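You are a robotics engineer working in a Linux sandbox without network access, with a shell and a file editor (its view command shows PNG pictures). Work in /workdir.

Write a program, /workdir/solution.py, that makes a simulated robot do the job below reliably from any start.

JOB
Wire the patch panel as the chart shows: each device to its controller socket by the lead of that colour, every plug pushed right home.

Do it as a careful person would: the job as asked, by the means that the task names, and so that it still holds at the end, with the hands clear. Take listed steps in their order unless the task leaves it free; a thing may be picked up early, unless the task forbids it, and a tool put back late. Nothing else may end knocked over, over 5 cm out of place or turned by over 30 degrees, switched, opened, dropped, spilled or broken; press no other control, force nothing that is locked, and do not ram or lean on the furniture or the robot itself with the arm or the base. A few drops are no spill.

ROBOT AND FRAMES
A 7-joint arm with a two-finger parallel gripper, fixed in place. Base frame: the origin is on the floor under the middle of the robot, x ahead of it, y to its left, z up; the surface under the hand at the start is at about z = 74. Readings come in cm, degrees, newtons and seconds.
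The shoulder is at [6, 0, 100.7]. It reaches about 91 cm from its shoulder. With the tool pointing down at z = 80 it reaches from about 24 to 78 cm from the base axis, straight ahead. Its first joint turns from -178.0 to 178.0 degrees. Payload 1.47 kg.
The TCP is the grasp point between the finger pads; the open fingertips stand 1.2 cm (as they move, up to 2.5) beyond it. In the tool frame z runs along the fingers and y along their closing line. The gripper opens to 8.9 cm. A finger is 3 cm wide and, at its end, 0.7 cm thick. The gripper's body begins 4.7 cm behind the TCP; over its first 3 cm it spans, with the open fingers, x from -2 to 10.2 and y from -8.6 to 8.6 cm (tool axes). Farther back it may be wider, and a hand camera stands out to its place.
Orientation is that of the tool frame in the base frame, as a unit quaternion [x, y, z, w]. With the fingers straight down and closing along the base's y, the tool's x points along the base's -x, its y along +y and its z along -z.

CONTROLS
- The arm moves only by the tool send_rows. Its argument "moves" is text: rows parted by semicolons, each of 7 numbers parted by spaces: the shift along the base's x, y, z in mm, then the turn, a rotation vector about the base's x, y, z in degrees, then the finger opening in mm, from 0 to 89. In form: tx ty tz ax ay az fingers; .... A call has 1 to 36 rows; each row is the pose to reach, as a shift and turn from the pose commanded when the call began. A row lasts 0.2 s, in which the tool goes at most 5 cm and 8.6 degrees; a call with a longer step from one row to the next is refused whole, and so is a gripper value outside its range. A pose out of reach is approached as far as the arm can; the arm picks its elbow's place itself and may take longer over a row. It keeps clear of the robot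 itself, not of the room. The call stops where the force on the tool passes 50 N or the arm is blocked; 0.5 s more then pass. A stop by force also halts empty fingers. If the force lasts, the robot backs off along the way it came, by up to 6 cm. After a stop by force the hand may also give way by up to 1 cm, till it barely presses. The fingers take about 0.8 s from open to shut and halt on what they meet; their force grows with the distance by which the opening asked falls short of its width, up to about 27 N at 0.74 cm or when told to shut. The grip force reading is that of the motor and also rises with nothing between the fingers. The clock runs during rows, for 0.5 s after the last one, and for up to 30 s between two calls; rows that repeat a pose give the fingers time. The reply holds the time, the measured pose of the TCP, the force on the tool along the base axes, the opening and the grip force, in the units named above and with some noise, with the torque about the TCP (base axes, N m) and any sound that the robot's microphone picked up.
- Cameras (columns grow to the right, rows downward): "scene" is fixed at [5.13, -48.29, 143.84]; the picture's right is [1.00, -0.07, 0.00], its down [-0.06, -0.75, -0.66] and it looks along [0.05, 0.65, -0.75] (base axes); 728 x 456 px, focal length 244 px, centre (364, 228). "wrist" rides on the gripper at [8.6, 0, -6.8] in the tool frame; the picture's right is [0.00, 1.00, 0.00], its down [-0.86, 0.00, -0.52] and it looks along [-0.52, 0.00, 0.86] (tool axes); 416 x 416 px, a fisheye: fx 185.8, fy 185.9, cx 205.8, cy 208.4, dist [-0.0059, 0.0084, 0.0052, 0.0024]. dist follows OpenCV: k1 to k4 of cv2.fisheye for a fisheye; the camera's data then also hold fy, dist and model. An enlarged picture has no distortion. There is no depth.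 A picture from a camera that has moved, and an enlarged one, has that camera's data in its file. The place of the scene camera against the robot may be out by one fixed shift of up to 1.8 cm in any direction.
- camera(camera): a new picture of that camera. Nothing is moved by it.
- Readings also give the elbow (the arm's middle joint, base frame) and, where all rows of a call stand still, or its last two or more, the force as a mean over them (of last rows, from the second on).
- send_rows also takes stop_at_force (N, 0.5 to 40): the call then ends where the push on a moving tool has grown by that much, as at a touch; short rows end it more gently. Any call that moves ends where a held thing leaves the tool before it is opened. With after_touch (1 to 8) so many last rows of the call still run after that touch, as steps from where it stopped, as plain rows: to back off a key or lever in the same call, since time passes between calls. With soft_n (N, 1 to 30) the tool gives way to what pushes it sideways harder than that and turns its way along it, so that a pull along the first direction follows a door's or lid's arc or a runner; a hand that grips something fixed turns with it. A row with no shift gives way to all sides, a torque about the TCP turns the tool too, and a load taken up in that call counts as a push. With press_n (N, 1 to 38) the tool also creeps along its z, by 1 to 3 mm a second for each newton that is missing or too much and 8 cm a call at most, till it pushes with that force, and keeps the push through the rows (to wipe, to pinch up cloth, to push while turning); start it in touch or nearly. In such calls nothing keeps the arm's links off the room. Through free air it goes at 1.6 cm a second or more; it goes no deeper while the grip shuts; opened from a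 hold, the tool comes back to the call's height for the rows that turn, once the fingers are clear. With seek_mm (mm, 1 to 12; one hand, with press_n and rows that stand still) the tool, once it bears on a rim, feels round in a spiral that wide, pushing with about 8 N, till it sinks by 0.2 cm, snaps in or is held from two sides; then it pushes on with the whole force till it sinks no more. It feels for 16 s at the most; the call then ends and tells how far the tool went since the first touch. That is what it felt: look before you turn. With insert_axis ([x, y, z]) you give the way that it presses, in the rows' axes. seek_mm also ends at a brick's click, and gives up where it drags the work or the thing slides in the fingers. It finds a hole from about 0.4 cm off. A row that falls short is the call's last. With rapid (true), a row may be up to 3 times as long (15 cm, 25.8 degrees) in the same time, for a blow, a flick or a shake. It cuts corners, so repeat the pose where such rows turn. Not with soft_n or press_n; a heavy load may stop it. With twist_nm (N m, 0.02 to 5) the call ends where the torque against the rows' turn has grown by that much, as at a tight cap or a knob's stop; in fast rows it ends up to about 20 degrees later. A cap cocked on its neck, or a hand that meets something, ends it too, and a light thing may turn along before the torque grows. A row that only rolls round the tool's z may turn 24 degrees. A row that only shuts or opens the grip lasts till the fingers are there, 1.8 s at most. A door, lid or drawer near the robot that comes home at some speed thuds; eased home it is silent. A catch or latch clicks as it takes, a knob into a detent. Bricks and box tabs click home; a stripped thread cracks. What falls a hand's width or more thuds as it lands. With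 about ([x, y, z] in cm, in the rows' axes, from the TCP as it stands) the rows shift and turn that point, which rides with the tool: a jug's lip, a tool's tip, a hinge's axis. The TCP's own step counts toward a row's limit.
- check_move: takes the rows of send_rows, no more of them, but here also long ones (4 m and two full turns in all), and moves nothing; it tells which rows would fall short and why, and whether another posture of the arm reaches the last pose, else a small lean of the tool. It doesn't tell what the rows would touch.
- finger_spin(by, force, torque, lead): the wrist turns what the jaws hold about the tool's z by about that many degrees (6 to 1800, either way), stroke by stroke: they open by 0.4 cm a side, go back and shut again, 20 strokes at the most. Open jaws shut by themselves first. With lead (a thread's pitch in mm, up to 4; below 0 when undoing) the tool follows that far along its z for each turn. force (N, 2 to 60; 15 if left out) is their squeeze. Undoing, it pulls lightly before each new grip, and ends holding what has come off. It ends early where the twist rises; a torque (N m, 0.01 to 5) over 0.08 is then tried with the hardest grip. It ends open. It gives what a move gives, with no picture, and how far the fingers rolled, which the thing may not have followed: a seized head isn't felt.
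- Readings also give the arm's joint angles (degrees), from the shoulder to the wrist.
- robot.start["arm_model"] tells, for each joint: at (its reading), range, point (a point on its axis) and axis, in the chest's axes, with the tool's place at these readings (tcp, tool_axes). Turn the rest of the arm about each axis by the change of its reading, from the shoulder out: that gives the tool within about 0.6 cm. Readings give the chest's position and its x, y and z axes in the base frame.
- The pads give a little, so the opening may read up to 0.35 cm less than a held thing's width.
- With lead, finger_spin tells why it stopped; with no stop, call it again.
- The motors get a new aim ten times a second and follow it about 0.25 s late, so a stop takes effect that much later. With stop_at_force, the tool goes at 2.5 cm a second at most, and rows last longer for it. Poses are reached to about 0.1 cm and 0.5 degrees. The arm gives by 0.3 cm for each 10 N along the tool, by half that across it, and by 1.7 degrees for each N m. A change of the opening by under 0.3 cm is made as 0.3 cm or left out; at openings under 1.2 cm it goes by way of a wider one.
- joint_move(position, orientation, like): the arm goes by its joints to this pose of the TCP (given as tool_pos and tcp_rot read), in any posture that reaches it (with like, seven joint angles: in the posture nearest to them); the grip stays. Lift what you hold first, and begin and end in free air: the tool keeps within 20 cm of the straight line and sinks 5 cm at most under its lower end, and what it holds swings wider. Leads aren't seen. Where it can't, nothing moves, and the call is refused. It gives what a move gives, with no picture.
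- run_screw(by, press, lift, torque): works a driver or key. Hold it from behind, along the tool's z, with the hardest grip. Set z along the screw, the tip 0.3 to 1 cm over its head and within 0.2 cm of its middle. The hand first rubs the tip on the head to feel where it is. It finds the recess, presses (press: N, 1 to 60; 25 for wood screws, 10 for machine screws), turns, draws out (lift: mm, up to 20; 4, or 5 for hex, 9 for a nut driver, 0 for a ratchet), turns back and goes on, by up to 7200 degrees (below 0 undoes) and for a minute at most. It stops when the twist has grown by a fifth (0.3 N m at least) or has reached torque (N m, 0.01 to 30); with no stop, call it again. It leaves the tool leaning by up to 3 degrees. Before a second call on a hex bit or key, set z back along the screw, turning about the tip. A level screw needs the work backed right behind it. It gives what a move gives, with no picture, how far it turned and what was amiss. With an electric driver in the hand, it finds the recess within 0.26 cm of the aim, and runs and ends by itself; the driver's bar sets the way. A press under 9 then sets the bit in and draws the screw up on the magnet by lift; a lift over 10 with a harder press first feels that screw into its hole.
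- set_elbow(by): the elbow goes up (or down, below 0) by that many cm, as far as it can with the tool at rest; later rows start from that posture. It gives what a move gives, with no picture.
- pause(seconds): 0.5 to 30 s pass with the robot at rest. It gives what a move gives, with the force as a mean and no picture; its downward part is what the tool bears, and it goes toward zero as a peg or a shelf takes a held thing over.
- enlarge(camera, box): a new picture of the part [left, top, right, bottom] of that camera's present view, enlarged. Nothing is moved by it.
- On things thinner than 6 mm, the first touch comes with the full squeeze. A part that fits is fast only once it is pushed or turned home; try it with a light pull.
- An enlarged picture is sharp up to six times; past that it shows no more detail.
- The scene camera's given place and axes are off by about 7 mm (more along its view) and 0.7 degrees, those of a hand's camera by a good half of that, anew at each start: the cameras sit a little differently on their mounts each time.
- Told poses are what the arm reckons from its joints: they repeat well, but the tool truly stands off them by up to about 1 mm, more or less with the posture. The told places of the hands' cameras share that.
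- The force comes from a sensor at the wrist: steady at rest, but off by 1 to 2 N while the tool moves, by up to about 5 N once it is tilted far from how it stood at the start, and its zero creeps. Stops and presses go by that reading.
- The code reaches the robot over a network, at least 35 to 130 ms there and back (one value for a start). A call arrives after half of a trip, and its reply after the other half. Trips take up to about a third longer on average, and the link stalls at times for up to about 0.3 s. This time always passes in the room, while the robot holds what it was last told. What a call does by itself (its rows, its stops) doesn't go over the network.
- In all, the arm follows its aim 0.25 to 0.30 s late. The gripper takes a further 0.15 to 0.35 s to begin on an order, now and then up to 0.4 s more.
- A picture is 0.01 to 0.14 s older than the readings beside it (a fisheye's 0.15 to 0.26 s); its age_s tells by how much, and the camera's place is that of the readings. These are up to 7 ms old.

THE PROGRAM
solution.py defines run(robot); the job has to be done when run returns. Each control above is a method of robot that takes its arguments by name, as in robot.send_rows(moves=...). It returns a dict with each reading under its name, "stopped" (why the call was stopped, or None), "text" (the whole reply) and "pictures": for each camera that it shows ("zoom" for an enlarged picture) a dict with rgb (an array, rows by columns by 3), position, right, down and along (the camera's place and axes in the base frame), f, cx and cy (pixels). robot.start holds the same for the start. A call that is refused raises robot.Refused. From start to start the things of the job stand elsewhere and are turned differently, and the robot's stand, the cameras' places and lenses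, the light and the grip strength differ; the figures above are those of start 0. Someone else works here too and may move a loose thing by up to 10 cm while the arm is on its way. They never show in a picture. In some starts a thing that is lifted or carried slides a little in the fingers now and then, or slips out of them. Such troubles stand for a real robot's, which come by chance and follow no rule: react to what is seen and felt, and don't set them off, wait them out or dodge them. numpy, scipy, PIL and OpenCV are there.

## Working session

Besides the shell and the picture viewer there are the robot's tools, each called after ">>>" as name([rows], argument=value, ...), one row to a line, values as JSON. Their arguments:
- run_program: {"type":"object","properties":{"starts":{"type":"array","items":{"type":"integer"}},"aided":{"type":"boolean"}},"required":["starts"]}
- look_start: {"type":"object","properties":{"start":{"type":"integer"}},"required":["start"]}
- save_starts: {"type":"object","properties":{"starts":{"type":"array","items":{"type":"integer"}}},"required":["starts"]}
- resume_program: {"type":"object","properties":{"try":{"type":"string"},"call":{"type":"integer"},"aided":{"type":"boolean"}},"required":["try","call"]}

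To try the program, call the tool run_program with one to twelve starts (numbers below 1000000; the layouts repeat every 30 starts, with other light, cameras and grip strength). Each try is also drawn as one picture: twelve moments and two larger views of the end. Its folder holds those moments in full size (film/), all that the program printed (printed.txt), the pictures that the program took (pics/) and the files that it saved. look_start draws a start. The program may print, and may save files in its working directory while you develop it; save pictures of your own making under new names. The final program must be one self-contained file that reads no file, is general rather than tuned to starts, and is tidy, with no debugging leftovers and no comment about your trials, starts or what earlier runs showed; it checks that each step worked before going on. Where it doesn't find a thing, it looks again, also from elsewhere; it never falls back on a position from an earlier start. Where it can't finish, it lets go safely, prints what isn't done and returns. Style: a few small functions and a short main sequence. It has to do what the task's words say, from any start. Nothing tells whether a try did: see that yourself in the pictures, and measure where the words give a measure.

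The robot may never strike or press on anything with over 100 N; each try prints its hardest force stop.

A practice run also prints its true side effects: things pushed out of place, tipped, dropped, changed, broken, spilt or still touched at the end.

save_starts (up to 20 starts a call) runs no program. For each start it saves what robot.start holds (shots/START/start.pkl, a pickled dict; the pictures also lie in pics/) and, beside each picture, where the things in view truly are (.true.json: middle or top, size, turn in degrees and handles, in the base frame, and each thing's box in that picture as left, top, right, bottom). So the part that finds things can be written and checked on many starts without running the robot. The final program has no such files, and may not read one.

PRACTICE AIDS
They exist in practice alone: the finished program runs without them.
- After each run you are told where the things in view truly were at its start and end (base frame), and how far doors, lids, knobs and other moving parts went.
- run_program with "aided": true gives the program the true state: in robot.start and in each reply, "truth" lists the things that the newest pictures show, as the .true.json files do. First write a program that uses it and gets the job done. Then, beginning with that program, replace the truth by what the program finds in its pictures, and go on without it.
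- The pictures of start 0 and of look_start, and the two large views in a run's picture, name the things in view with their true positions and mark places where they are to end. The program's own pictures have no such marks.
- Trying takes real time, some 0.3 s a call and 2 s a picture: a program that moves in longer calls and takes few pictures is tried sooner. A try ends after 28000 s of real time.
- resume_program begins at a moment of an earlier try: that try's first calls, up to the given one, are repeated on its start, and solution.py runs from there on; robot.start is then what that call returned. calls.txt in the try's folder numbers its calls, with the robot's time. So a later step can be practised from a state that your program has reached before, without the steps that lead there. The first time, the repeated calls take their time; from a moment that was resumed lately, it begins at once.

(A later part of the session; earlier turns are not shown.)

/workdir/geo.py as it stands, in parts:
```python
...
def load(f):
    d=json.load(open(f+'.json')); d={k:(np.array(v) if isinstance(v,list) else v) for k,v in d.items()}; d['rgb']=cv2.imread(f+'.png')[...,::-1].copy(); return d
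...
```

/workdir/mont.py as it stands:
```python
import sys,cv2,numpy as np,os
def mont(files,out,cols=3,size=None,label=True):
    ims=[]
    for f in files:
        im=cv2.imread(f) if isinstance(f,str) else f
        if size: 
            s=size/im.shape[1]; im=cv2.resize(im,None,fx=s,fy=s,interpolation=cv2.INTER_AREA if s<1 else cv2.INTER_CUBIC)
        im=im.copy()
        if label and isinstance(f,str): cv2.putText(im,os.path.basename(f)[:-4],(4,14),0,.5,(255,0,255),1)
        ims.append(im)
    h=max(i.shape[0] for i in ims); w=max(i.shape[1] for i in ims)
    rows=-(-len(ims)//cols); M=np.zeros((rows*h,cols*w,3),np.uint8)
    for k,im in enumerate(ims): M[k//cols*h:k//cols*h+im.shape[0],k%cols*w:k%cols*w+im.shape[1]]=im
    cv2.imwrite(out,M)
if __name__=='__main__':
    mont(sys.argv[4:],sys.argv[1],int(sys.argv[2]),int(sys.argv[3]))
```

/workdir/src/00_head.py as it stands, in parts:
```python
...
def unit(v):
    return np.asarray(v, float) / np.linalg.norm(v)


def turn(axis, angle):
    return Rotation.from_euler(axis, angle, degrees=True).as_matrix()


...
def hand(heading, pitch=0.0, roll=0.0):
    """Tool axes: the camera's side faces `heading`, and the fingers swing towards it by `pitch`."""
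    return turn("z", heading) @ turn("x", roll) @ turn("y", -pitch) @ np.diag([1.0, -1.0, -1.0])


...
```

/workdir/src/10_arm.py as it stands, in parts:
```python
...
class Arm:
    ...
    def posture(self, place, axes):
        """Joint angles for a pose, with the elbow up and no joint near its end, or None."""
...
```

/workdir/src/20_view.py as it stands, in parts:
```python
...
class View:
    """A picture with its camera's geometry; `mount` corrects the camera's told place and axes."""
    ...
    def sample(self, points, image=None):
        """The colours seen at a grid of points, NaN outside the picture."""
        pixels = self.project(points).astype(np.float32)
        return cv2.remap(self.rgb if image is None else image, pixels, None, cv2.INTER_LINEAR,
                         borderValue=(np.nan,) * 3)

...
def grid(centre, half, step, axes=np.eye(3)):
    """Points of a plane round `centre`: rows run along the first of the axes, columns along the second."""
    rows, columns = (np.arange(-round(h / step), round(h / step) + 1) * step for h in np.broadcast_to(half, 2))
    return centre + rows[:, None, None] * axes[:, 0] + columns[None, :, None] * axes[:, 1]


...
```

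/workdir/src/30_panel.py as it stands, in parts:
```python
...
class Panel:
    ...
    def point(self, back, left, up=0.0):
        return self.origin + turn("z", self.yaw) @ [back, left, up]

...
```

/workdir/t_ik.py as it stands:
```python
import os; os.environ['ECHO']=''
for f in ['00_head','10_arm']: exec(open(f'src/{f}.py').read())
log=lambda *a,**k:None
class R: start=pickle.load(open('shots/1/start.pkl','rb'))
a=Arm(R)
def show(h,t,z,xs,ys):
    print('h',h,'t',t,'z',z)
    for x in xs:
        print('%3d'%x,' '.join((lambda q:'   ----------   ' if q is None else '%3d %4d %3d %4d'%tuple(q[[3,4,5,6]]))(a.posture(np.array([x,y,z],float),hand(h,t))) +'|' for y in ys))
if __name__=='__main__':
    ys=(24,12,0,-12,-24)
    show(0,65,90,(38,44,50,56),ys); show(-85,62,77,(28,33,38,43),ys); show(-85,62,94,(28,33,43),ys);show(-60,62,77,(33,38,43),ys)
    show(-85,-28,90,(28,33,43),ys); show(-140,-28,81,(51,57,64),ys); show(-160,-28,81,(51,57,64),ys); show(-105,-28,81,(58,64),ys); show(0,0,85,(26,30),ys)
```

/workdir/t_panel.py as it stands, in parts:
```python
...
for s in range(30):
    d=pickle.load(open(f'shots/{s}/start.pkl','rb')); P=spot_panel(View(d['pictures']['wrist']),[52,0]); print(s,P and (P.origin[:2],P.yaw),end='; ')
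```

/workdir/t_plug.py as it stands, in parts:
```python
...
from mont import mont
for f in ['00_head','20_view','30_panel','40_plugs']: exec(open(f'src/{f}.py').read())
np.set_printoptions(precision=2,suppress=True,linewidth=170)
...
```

```bash
cd /workdir && cat > t_map.py <<'E'
exec(open('t_ik.py').read().split("def show")[0])
import time
def ranges(ok,H):
    s='';i=0
    while i<len(H):
        if ok[i]:
            j=i
            while j+1<len(H) and ok[j+1]: j+=1
            s+=f'[{H[i]},{H[j]}]'; i=j
        i+=1
    return s
H=list(range(-150,151,10)); t=time.time()
for x in (26,30,34,38,42,46,52,60):
    for y in (0,-8,-16,-24,-32,-40):
        Q=[a.posture(np.array([x,y,76.5]),hand(h,62)) for h in H]
        Q2=[q if q is not None and a.posture(np.array([x,y,90.]),hand(h,62)) is not None else None for q,h in zip(Q,H)]
        print(x,y,ranges([q is not None for q in Q],H),' | ',ranges([q is not None for q in Q2],H))
print(time.time()-t)
for h in (0,-20,-40,-60,-80,-100): print(h,a.posture(np.array([40,-12,76.5]),hand(h,62)),a.posture(np.array([44,-26,76.5]),hand(h,62)))
E
python t_map.py; grep -h 'gripper_force' -r runs/*/printed.txt | head -3
```

```text
26 0 [-150,-110][100,150]  |  [-140,-110][100,140]
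26 -8 [-150,-120][80,150]  |  [-150,-120][80,120]
26 -16 [-150,-120][50,150]  |  [-150,-120][50,110]
26 -24 [-150,-120][-60,-60][-40,-40][20,150]  |  [-150,-120][20,120][140,150]
26 -32 [-150,-110][-10,150]  |  [-150,-110][-10,150]
26 -40 [-150,-90][-70,-60][-40,150]  |  [-150,-90][-70,-60][-40,150]
30 0 [-150,-90][90,150]  |  [-150,-90][90,150]
30 -8 [-150,-100][70,150]  |  [-150,-100][70,130]
30 -16 [-150,-110][40,150]  |  [-150,-110][40,130]
30 -24 [-150,-110][20,150]  |  [-150,-110][20,150]
30 -32 [-150,-100][-10,150]  |  [-150,-100][-10,150]
30 -40 [-150,100][140,150]  |  [-150,-80][-60,-60][-40,100][140,150]
34 0 [-150,-80][80,150]  |  [-150,-80][80,150]
34 -8 [-150,-90][60,150]  |  [-150,-90][60,150]
34 -16 [-150,-100][-40,-40][-20,-20][40,150]  |  [-150,-100][40,140]
34 -24 [-150,-90][10,150]  |  [-150,-90][10,150]
34 -32 [-150,-80][-60,-40][-10,150]  |  [-150,-80][-50,-50][-10,150]
34 -40 [-150,90]  |  [-150,-80][-60,-50][-30,90]
38 0 [-150,-70][-10,-10][10,10][70,150]  |  [-150,-70][70,150]
38 -8 [-150,-80][50,150]  |  [-150,-80][50,150]
38 -16 [-150,-80][30,150]  |  [-150,-80][30,150]
38 -24 [-150,-80][10,150]  |  [-150,-80][10,150]
38 -32 [-150,-70][-50,-40][-20,150]  |  [-150,-70][-50,-40][-20,150]
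38 -40 [-150,80]  |  [-150,-70][-50,-50][-30,80]
42 0 [-150,-60][60,150]  |  [-150,-60][60,150]
42 -8 [-150,-70][40,150]  |  [-150,-70][40,150]
42 -16 [-150,-70][20,150]  |  [-150,-70][20,150]
42 -24 [-150,-70][-40,-30][0,150]  |  [-150,-70][-40,-30][0,150]
42 -32 [-150,110]  |  [-150,-60][-40,-40][-20,110]
42 -40 [-150,70]  |  [-150,70]
46 0 [-150,-40][-10,-10][10,10][40,150]  |  [-150,-40][40,150]
46 -8 [-150,-50][-20,-20][0,0][30,150]  |  [-150,-50][30,150]
46 -16 [-150,-60][-30,-10][10,150]  |  [-150,-60][-20,-20][10,150]
46 -24 [-150,130]  |  [-150,-50][-30,-30][-10,130]
46 -32 [-150,90]  |  [-150,-60][-40,-40][-20,90]
46 -40 [-150,70]  |  [-150,70]
52 0 [-150,150]  |  [-150,-20][0,0][20,150]
52 -8 [-150,150]  |  [-150,-30][-10,-10][10,150]
52 -16 [-150,130]  |  [-150,-40][-20,-20][0,130]
52 -24 [-150,100]  |  [-150,100]
52 -32 [-150,80]  |  [-150,80]
52 -40 [-140,60]  |  [-140,60]
60 0 [-120,120]  |  [-120,120]
60 -8 [-130,110]  |  [-130,110]
60 -16 [-130,100]  |  [-130,100]
60 -24 [-130,80]  |  [-130,80]
60 -32 [-130,70]  |  [-130,70]
60 -40 [-120,50]  |  [-120,50]
15.83639645576477
0 None [ -44.53   21.48   -6.28  145.11  122.47   55.83 -165.6 ]
-20 None None
-40 None [-25.86  48.42  -2.9  151.88   9.88 -81.48   6.32]
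-60 None [ -31.63   19.98    9.8   148.22 -136.31   54.97  167.83]
-80 [ 12.53  19.84  -1.36 148.08 -82.26  62.48 166.36] [ -16.71   24.12    2.45  140.02 -105.59   57.45  162.34]
-100 [ 14.64  26.17  -4.1  136.12 -60.78  67.96 161.44] [ -9.93  30.25  -0.83 128.59 -79.49  63.43 156.23]
gripper_force: 0.1
dict_keys(['stopped', 'text', 'clock', 'tool_pos', 'tcp_rot', 'force', 'ft_torque', 'gripper_width', 'gripper_force', 'joint angles', 'elbow', "joints allow a turn about the tool's z of", 'chest position', 'chest axes', 'truth', 'pictures']) dict_keys([])
gripper_force: 0.1
```

```bash
cd /workdir && cat runs/00[6-9]*/log.txt | grep '^   \.' | sed 's/.*\] //' | sed 's/row [0-9]*/row N/' | sort | uniq -c | sort -rn | head -20; grep -h FAIL -A4 runs/009*/log.txt | grep -i 'error\|refus\|stuck' | cut -c1-200; for s in 1 5 9 25; do python - <<E
import json,glob,pickle
s=pickle.load(open('shots/$s/start.pkl','rb'))
E
done; ls shots/0 shots/0/pics; python -c "
import json;d=json.load(open('shots/0/pics/000_scene.true.json'));print([ (t['name'],t.get('centre'),t.get('size')) for t in (d if isinstance(d,list) else d['things'])][:40])"
```

```text
   1445  
    209  []
    113 stopped in row N: the force on the tool changed by as much as was asked; the commanded pos 
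     15  snap
      9 stopped in row N: the force on the tool changed by as much as was asked; the commanded pos []
      2 stopped in row N: the held thing left the tool; the commanded pose is now the measured one 
      1 stopped in row N: the force on the tool passed its limit at 50 N (the readings are from af 
AssertionError
AssertionError
AssertionError
AssertionError
AssertionError
AssertionError
AssertionError
AssertionError
AssertionError
AssertionError
AssertionError
AssertionError
AssertionError
AssertionError
shots/0:
pics
start.pkl

shots/0/pics:
000_scene.json
000_scene.png
000_scene.true.json
000_wrist.json
000_wrist.png
000_wrist.true.json
[('patch lead', [52.1, 28.0, 74.2], None), ('plug', [42.2, 27.7, 74.6], [1.3, 1.3, 5.0]), ('plug', [41.1, 23.9, 74.6], [1.3, 1.3, 5.0]), ('patch lead', [50.5, 19.7, 74.2], None), ('plug', [42.6, 17.1, 74.6], [1.3, 1.3, 5.0]), ('plug', [41.7, 13.2, 74.6], [1.3, 1.3, 5.0]), ('patch lead', [66.9, 19.2, 74.2], None), ('plug', [56.5, 23.1, 74.6], [1.3, 1.3, 5.0]), ('plug', [55.7, 19.2, 74.6], [1.3, 1.3, 5.0]), ('patch lead', [67.8, -25.4, 75.3], None), ('plug', [61.3, -25.7, 74.6], [1.3, 1.3, 5.0]), ('plug', [62.9, -29.4, 74.6], [1.3, 1.3, 5.0]), ('patch lead', [57.5, -27.6, 74.3], None), ('plug', [46.6, -31.7, 74.6], [1.3, 1.3, 5.0]), ('plug', [48.6, -35.2, 74.6], [1.3, 1.3, 5.0]), ('patch lead', [48.5, -47.8, 74.2], None)]
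```

```bash
cd /workdir && cat > t_lay.py <<'E'
import os; os.environ['ECHO']=''
for f in ['00_head','20_view']: exec(open(f'src/{f}.py').read())
ims=[]
for s in range(30):
    st=pickle.load(open(f'shots/{s}/start.pkl','rb')); v=View(st['pictures']['scene'])
    g=grid(np.array([52,0,74.]),(42,62),.35,turn('z',180)); im=np.ascontiguousarray(np.nan_to_num(v.sample(g)).astype(np.uint8)[...,::-1])
    for x in (20,30,40): r=int((94-x)/.35); cv2.line(im,(0,r),(12,r),(0,0,255),1)
    cv2.putText(im,str(s),(20,20),0,.7,(255,0,255),2); ims.append(im)
cv2.imwrite('v/m.jpg',np.vstack([np.hstack(ims[i:i+5]) for i in range(0,30,5)]))
E
python t_lay.py
```

```text
(no output)
```

View /workdir/v/m.jpg

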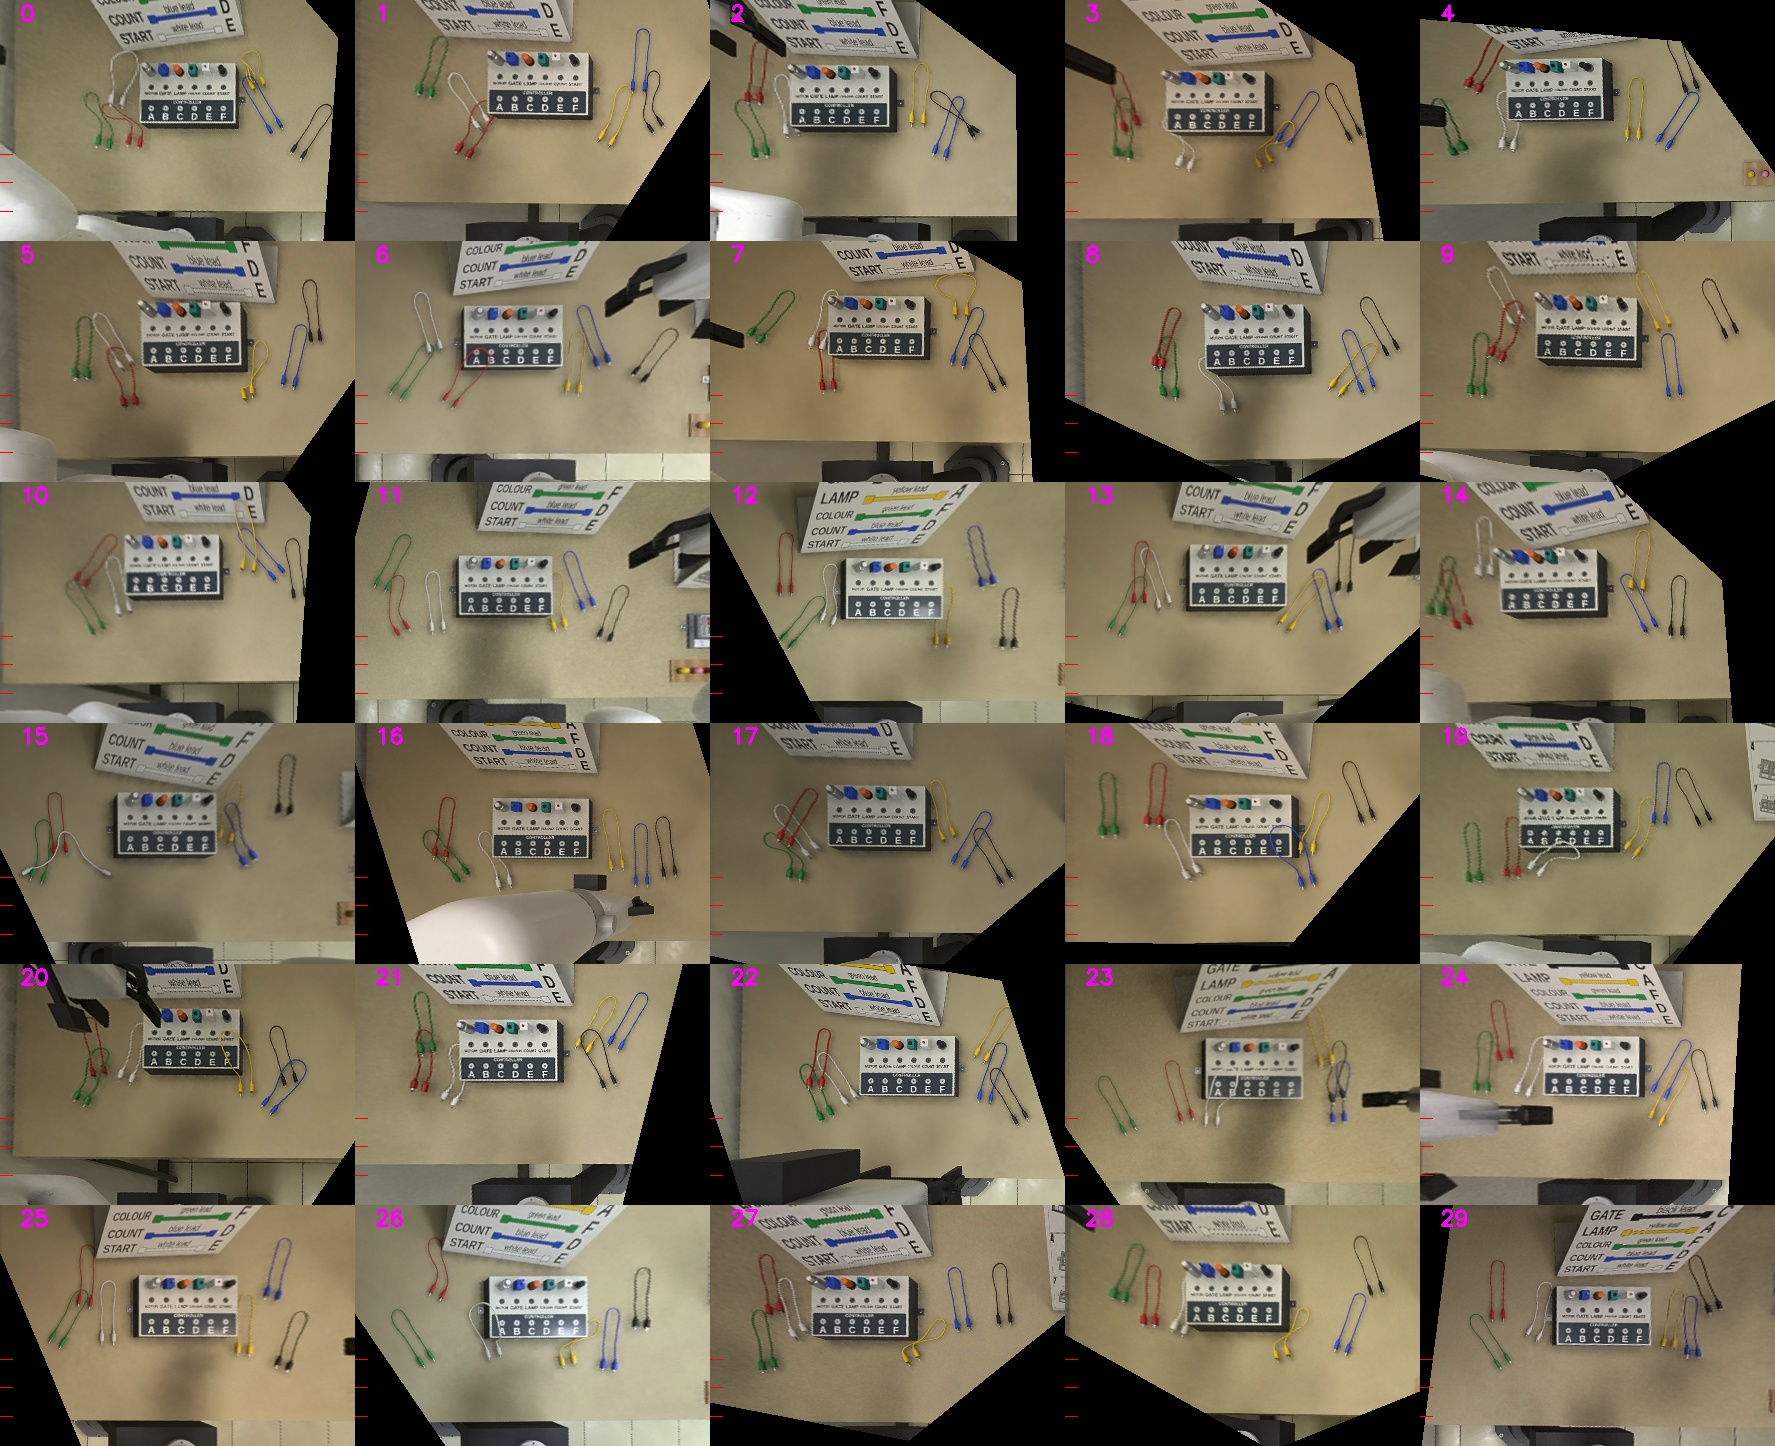

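```bash
cd /workdir && grep -H -B7 -A4 'held thing left\|passed its limit' runs/009*/log.txt | cut -c10-190
```

```text
start1/log.txt-   . 564.5 [ 42.66 -27.26  77.83] [0.4, 0.1, 0.8] 1.77 [-35.  16.  -2. 132.   1.  31.  48.]  
start1/log.txt-   . 567.4 [ 42.98 -24.58  76.46] [-1.1, 11.3, 28.2] 1.87 [ 36.  35. -47. 139. -85.  36. 163.]  
start1/log.txt-  pic 93 caged [166, 197, 255, 287]
start1/log.txt-caged [-0.35  0.7   0.3 ] 9.17 0.89
start1/log.txt-   . 568.9 [ 42.74 -24.84  76.47] [3.5, 8.3, 18.9] 1.56 [ 36.  35. -48. 140. -88.  35. 164.]  
start1/log.txt-   . 569.9 [ 42.68 -25.05  76.5 ] [1.4, 1.3, 2.6] 1.29 [ 35.  35. -48. 140. -88.  35. 163.] stopped in row 2: the force on the tool changed by as much as was asked; t
start1/log.txt-touch [ 0.16 -0.04  0.  ]
start1/log.txt:   . 571.2 [ 42.52 -25.08  76.51] [-0.6, 0.4, 0.8] 1.73 [ 35.  35. -48. 140. -86.  36. 162.] stopped in row 1: the held thing left the tool; the commanded pose is now
start1/log.txt-   . 573.0 [ 42.6  -25.08  76.52] [0.2, 0.4, -0.5] 1.29 [ 35.  35. -48. 140. -86.  36. 162.]  
start1/log.txt-  pic 94 held [159, 208, 249, 298]
start1/log.txt-held 1.29 [-0.42 -0.09  3.17] -1.25 0.65
start1/log.txt-   . 576.7 [ 42.62 -25.04  92.49] [-0.3, 0.3, 0.1] 1.29 [  7.  24. -60. 106.  34.  89.  22.]  

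start25/log.txt-   . 509.2 [ 33.74 -36.67  94.02] [-0.4, 0.2, 0.1] 1.95 [ -41.   -0.  -12.  122.    0.   58. -123.]  
start25/log.txt-   . 510.5 [ 33.82 -36.71  88.63] [-0.6, 0.6, 0.1] 1.95 [ -41.    4.  -12.  126.    1.   50. -124.]  
start25/log.txt-  pic 76 close [155, 106, 255, 207]
start25/log.txt-   . 512.3 [ 34.46 -34.26  80.68] [-0.9, 0.6, 0.1] 1.95 [ -39.   11.  -11.  133.    3.   36. -123.]  
start25/log.txt-  pic 77 close [159, 171, 253, 265]
start25/log.txt-fit Plug(centre=array([ 34.37, -34.38,  73.45]), axis=array([-0.75, -0.6 , -0.3 ]), colour='black', score=np.float64(0.5463707200812092))
start25/log.txt-   . 514.1 [ 34.43 -34.58  77.07] [-1.6, 0.7, 10.1] 2.25 [-36.  16. -14. 134.   8.  30. -95.]  
start25/log.txt:   . 515.1 [ 34.6  -34.74  76.73] [0.2, -0.3, 2.9] 1.89 [-36.  17. -14. 133.   9.  30. -95.] stopped in row 2: the held thing left the tool; the commanded pose is no
start25/log.txt-touch [ 34.6  -34.74  76.73]
start25/log.txt-   . 515.9 [ 34.58 -34.75  76.88] [-0.4, -0.6, 3.1] 1.89 [-36.  17. -14. 133.   9.  30. -95.]  
start25/log.txt-   . 517.8 [ 34.54 -34.63  76.72] [-0.7, 0.2, 0.1] 0.0 [-36.  17. -14. 134.   9.  29. -95.]  
start25/log.txt-width 0.0

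start9/log.txt-touch [ 33.83 -17.36  76.59]
start9/log.txt-   . 537.7 [ 33.85 -17.37  76.67] [0.4, -0.4, 0.1] 2.03 [-30.  -1.  -2. 158.  -0.  22.  59.]  
start9/log.txt-   . 539.5 [ 33.85 -17.36  76.66] [0.4, -0.3, -0.2] 1.29 [-30.  -1.  -2. 158.  -0.  22.  59.]  
start9/log.txt-width 1.29
start9/log.txt-   . 541.2 [ 37.84 -17.31  84.52] [0.3, -0.4, 0.3] 1.29 [-27.  -9.  -1. 149.  -0.  40.  57.]  
start9/log.txt-   . 542.1 [ 38.19 -17.93  77.82] [-4.3, -3.6, 24.5] 1.29 [-27.   3.  -2. 151.  -0.  25.  56.]  
start9/log.txt-   . 544.4 [ 38.19 -17.92  77.83] [0.2, -0.4, 0.2] 1.65 [-27.   3.  -2. 151.  -0.  25.  56.]  
start9/log.txt:   . 546.3 [ 37.93 -15.63  76.94] [-0.8, -0.3, 0.5] 1.93 [ -3.   7.  -6. 153. -79.  41. 149.] stopped in row 8: the force on the tool passed its limit at 50 N (the re
start9/log.txt-  pic 86 caged [159, 191, 250, 282]
start9/log.txt-caged [-1.17 -0.04 -0.07] -4.64 0.86
start9/log.txt-   . 547.8 [ 38.02 -14.89  76.55] [-0.2, -0.7, -0.5] 1.65 [  7.  19.  -1. 149. -82.  63. 168.]  
start9/log.txt-   . 548.8 [ 38.05 -14.87  76.53] [-0.5, -0.8, 0.2] 1.65 [  7.  19.  -1. 149. -82.  63. 168.] stopped in row 2: the force on the tool changed by as much as was asked;
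```

```bash
cd /workdir && python - <<'E'
import pickle,glob,numpy as np,cv2
from mont import mont
ims=[]
for f in sorted(glob.glob('runs/005_start*/views.pkl')):
    V=pickle.load(open(f,'rb'))
    if not ims: print(type(V),[ (v['tag'] if isinstance(v,dict) else v[0]) for v in V] if isinstance(V,list) else V.keys()); print(V[0].keys() if isinstance(V,list) and isinstance(V[0],dict) else '')
    for v in V:
        if 'chart' in str(v.get('tag',v.get('name'))): ims.append(v['pic']['rgb'][...,::-1].copy() if 'pic' in v else None); 
print(len(ims),ims[0].shape); mont(ims,'v/m.jpg',4,420)
E
python - <<'E'
import json,glob
for s in range(30):
    for cam in ('scene',):
        d=json.load(open(f'/workdir/shots/{s}/pics/000_{cam}.true.json')); d=d if isinstance(d,list) else d['things']
        print(s,[(t['name'],t['centre'],t.get('size'),t.get('yaw')) for t in d if t['name'] not in('plug','patch lead')])
E
```

```text
<class 'list'> ['mid', 'midz', 'left', 'leftz', 'cal1', 'chart0', 'chart', 'cal2', 'right', 'rightz']
dict_keys(['tag', 'pic', 'truth', 'p', 'R'])
12 (416, 416, 3)
0 []
1 []
2 []
3 []
4 []
5 []
6 []
7 []
8 []
9 []
10 []
11 []
12 []
13 []
14 []
15 []
16 []
17 []
18 []
19 []
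20 []
21 []
22 []
23 []
24 []
25 []
26 []
27 []
28 []
29 []
```

View /workdir/v/m.jpg

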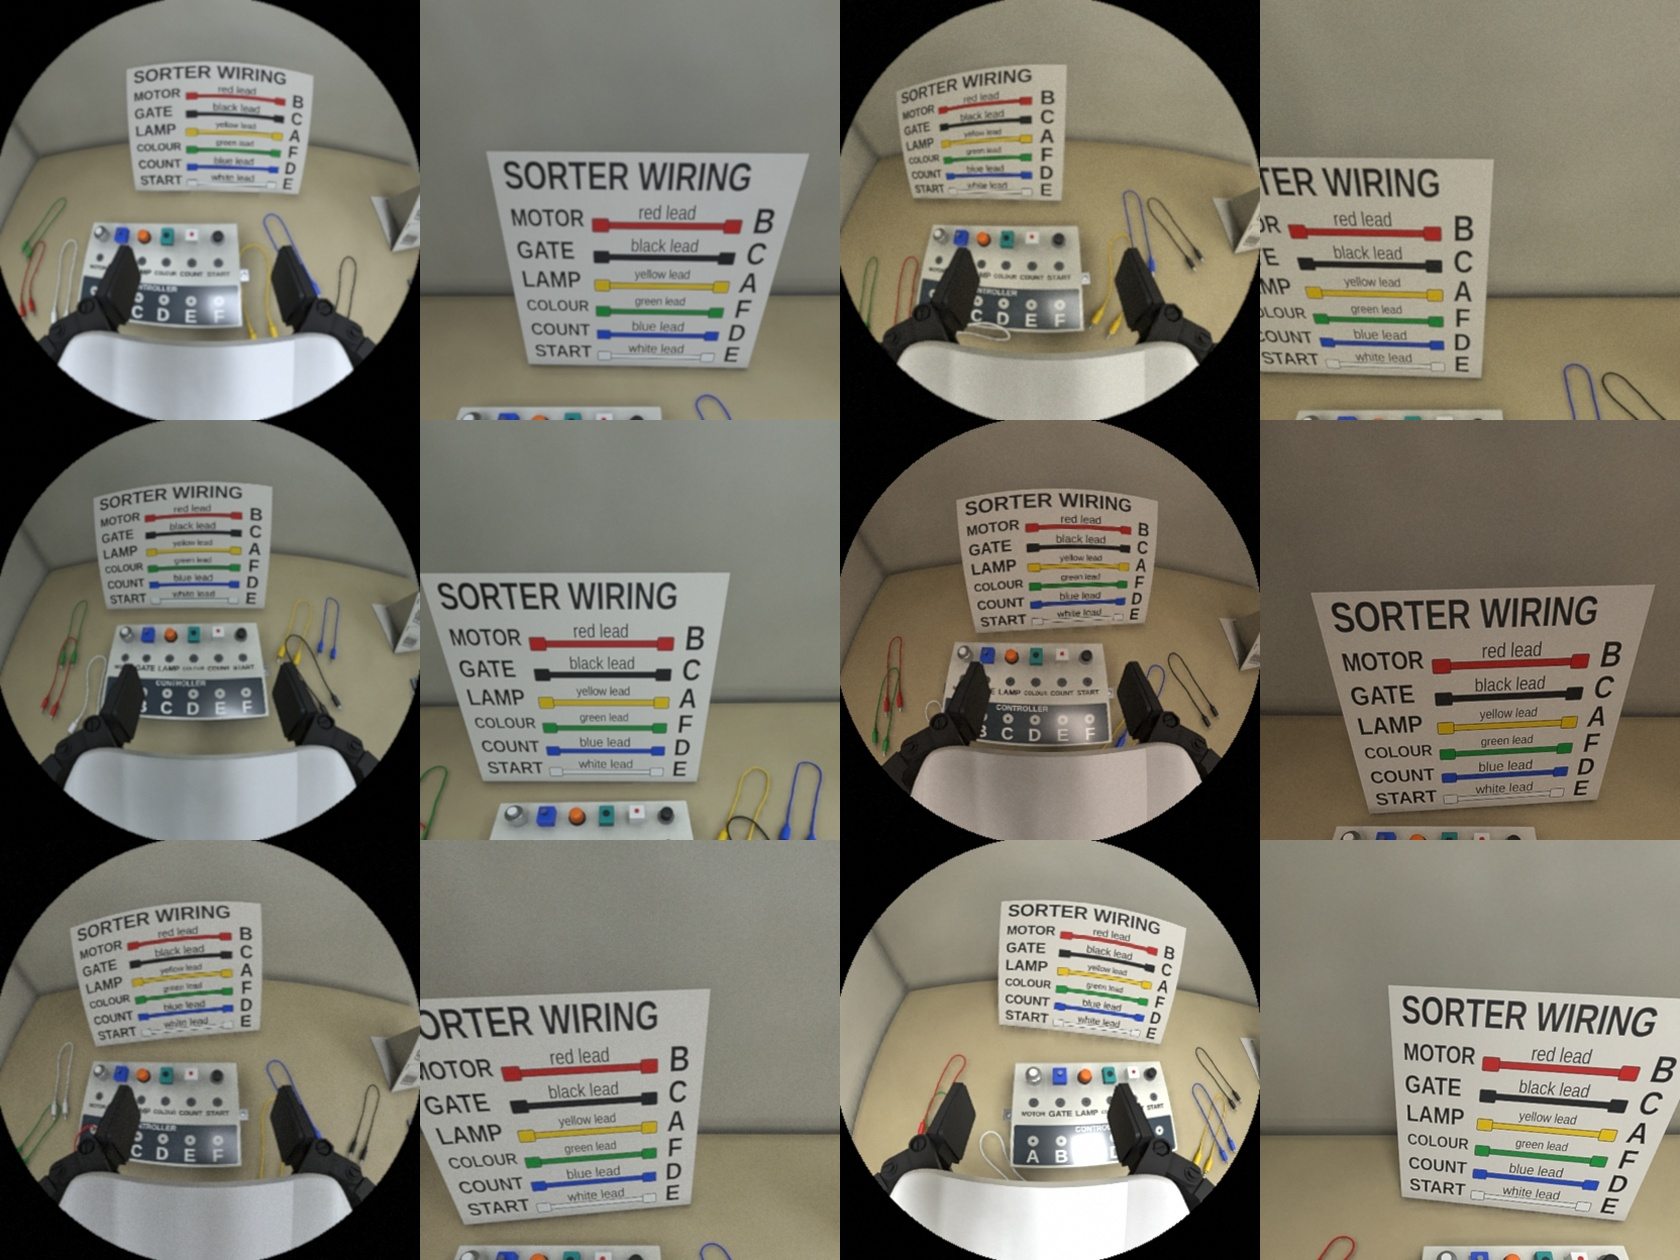

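```bash
cd /workdir && cat > t_chart0.py <<'E'
import os; os.environ['ECHO']=''
for f in ['00_head','20_view','30_panel']: exec(open(f'src/{f}.py').read())
log=lambda *a,**k:None
import glob
ims=[]
for f,C in (('runs/005_start11',[(67,151),(389,154),(328,368),(109,364)]),('runs/005_start3',[(51,172),(395,164),(333,379),(108,393)])):
    V={v['tag']:v for v in pickle.load(open(f+'/views.pkl','rb'))}; v=View(V['chart']['pic']); n=len(v.rgb); print(n)
    rays=[v.axes@np.r_[(np.array(c)*n/420-v.centre)/v.focal,1] for c in C]
    BR,BL=[v.origin+r*(74-v.origin[2])/r[2] for r in rays[2:]]; u=unit(BR-BL)
    TL,TR=[v.origin+r*((B-v.origin)@u)/(r@u) for r,B in zip(rays[:2],(BL,BR))]
    print(BL,BR,TL,TR,np.linalg.norm(BR-BL),np.linalg.norm(TL-BL),np.linalg.norm(TR-BR),[np.degrees(np.arccos(unit(d)[2])) for d in (TL-BL,TR-BR)])
    w=unit(TL+TR-BL-BR); g=grid((BL+BR)/2+w*15,(16,21),.05,np.column_stack([-w,u])); im=np.ascontiguousarray(np.nan_to_num(v.sample(g)).astype(np.uint8)[...,::-1])
    for z in range(0,31,2): cv2.line(im,(0,(31-z)*20),(20,(31-z)*20),(0,0,255),1); cv2.putText(im,str(z),(20,(31-z)*20),0,.4,(0,0,255),1)
    for x in range(-20,21,2): cv2.line(im,((x+21)*20,0),((x+21)*20,15),(0,0,255),1); cv2.putText(im,str(x),((x+21)*20,25),0,.4,(0,0,255),1)
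    ims.append(im)
top=np.hstack(ims); ims=[]
for d in ('runs/009_start1','runs/009_start9'):
    F=sorted(glob.glob(d+'/v*.pkl')); last=pickle.load(open(F[6],'rb')); P=Panel(*last['panel'])
    g=grid(P.point(3,0),(9,21),.05,turn('z',180+P.yaw)@np.diag([1,1,1]))
    im=np.nanmedian([View(pickle.load(open(f,'rb'))['pic'],last['mount']).sample(g) for f in F[1:6]],axis=0); im=np.ascontiguousarray(np.nan_to_num(im).astype(np.uint8)[...,::-1])
    for z in range(-6,12,1): cv2.line(im,(0,(12-z)*20),(20,(12-z)*20),(0,0,255),1); cv2.putText(im,str(z),(20,(12-z)*20),0,.4,(0,0,255),1)
    ims.append(im)
cv2.imwrite('v/m.jpg',np.vstack([top,np.hstack(ims)]))
E
python t_chart0.py 2>&1 | grep -v Warn
```

```text
416
[77.67 18.42 74.  ] [ 76.5  -24.03  74.  ] [ 93.07  17.99 100.24] [ 92.16 -24.46 100.1 ] 42.46089927628901 30.431424341996223 30.437797468612807 [np.float64(30.41041909284954), np.float64(30.973785448285696)]
416
[71.45 17.17 74.  ] [ 74.59 -24.72  74.  ] [ 87.05  18.34 100.12] [ 88.73 -23.66 100.62] 42.004178738461384 30.450534269848706 30.160449685364057 [np.float64(30.916273462366526), np.float64(28.049357054949358)]
```

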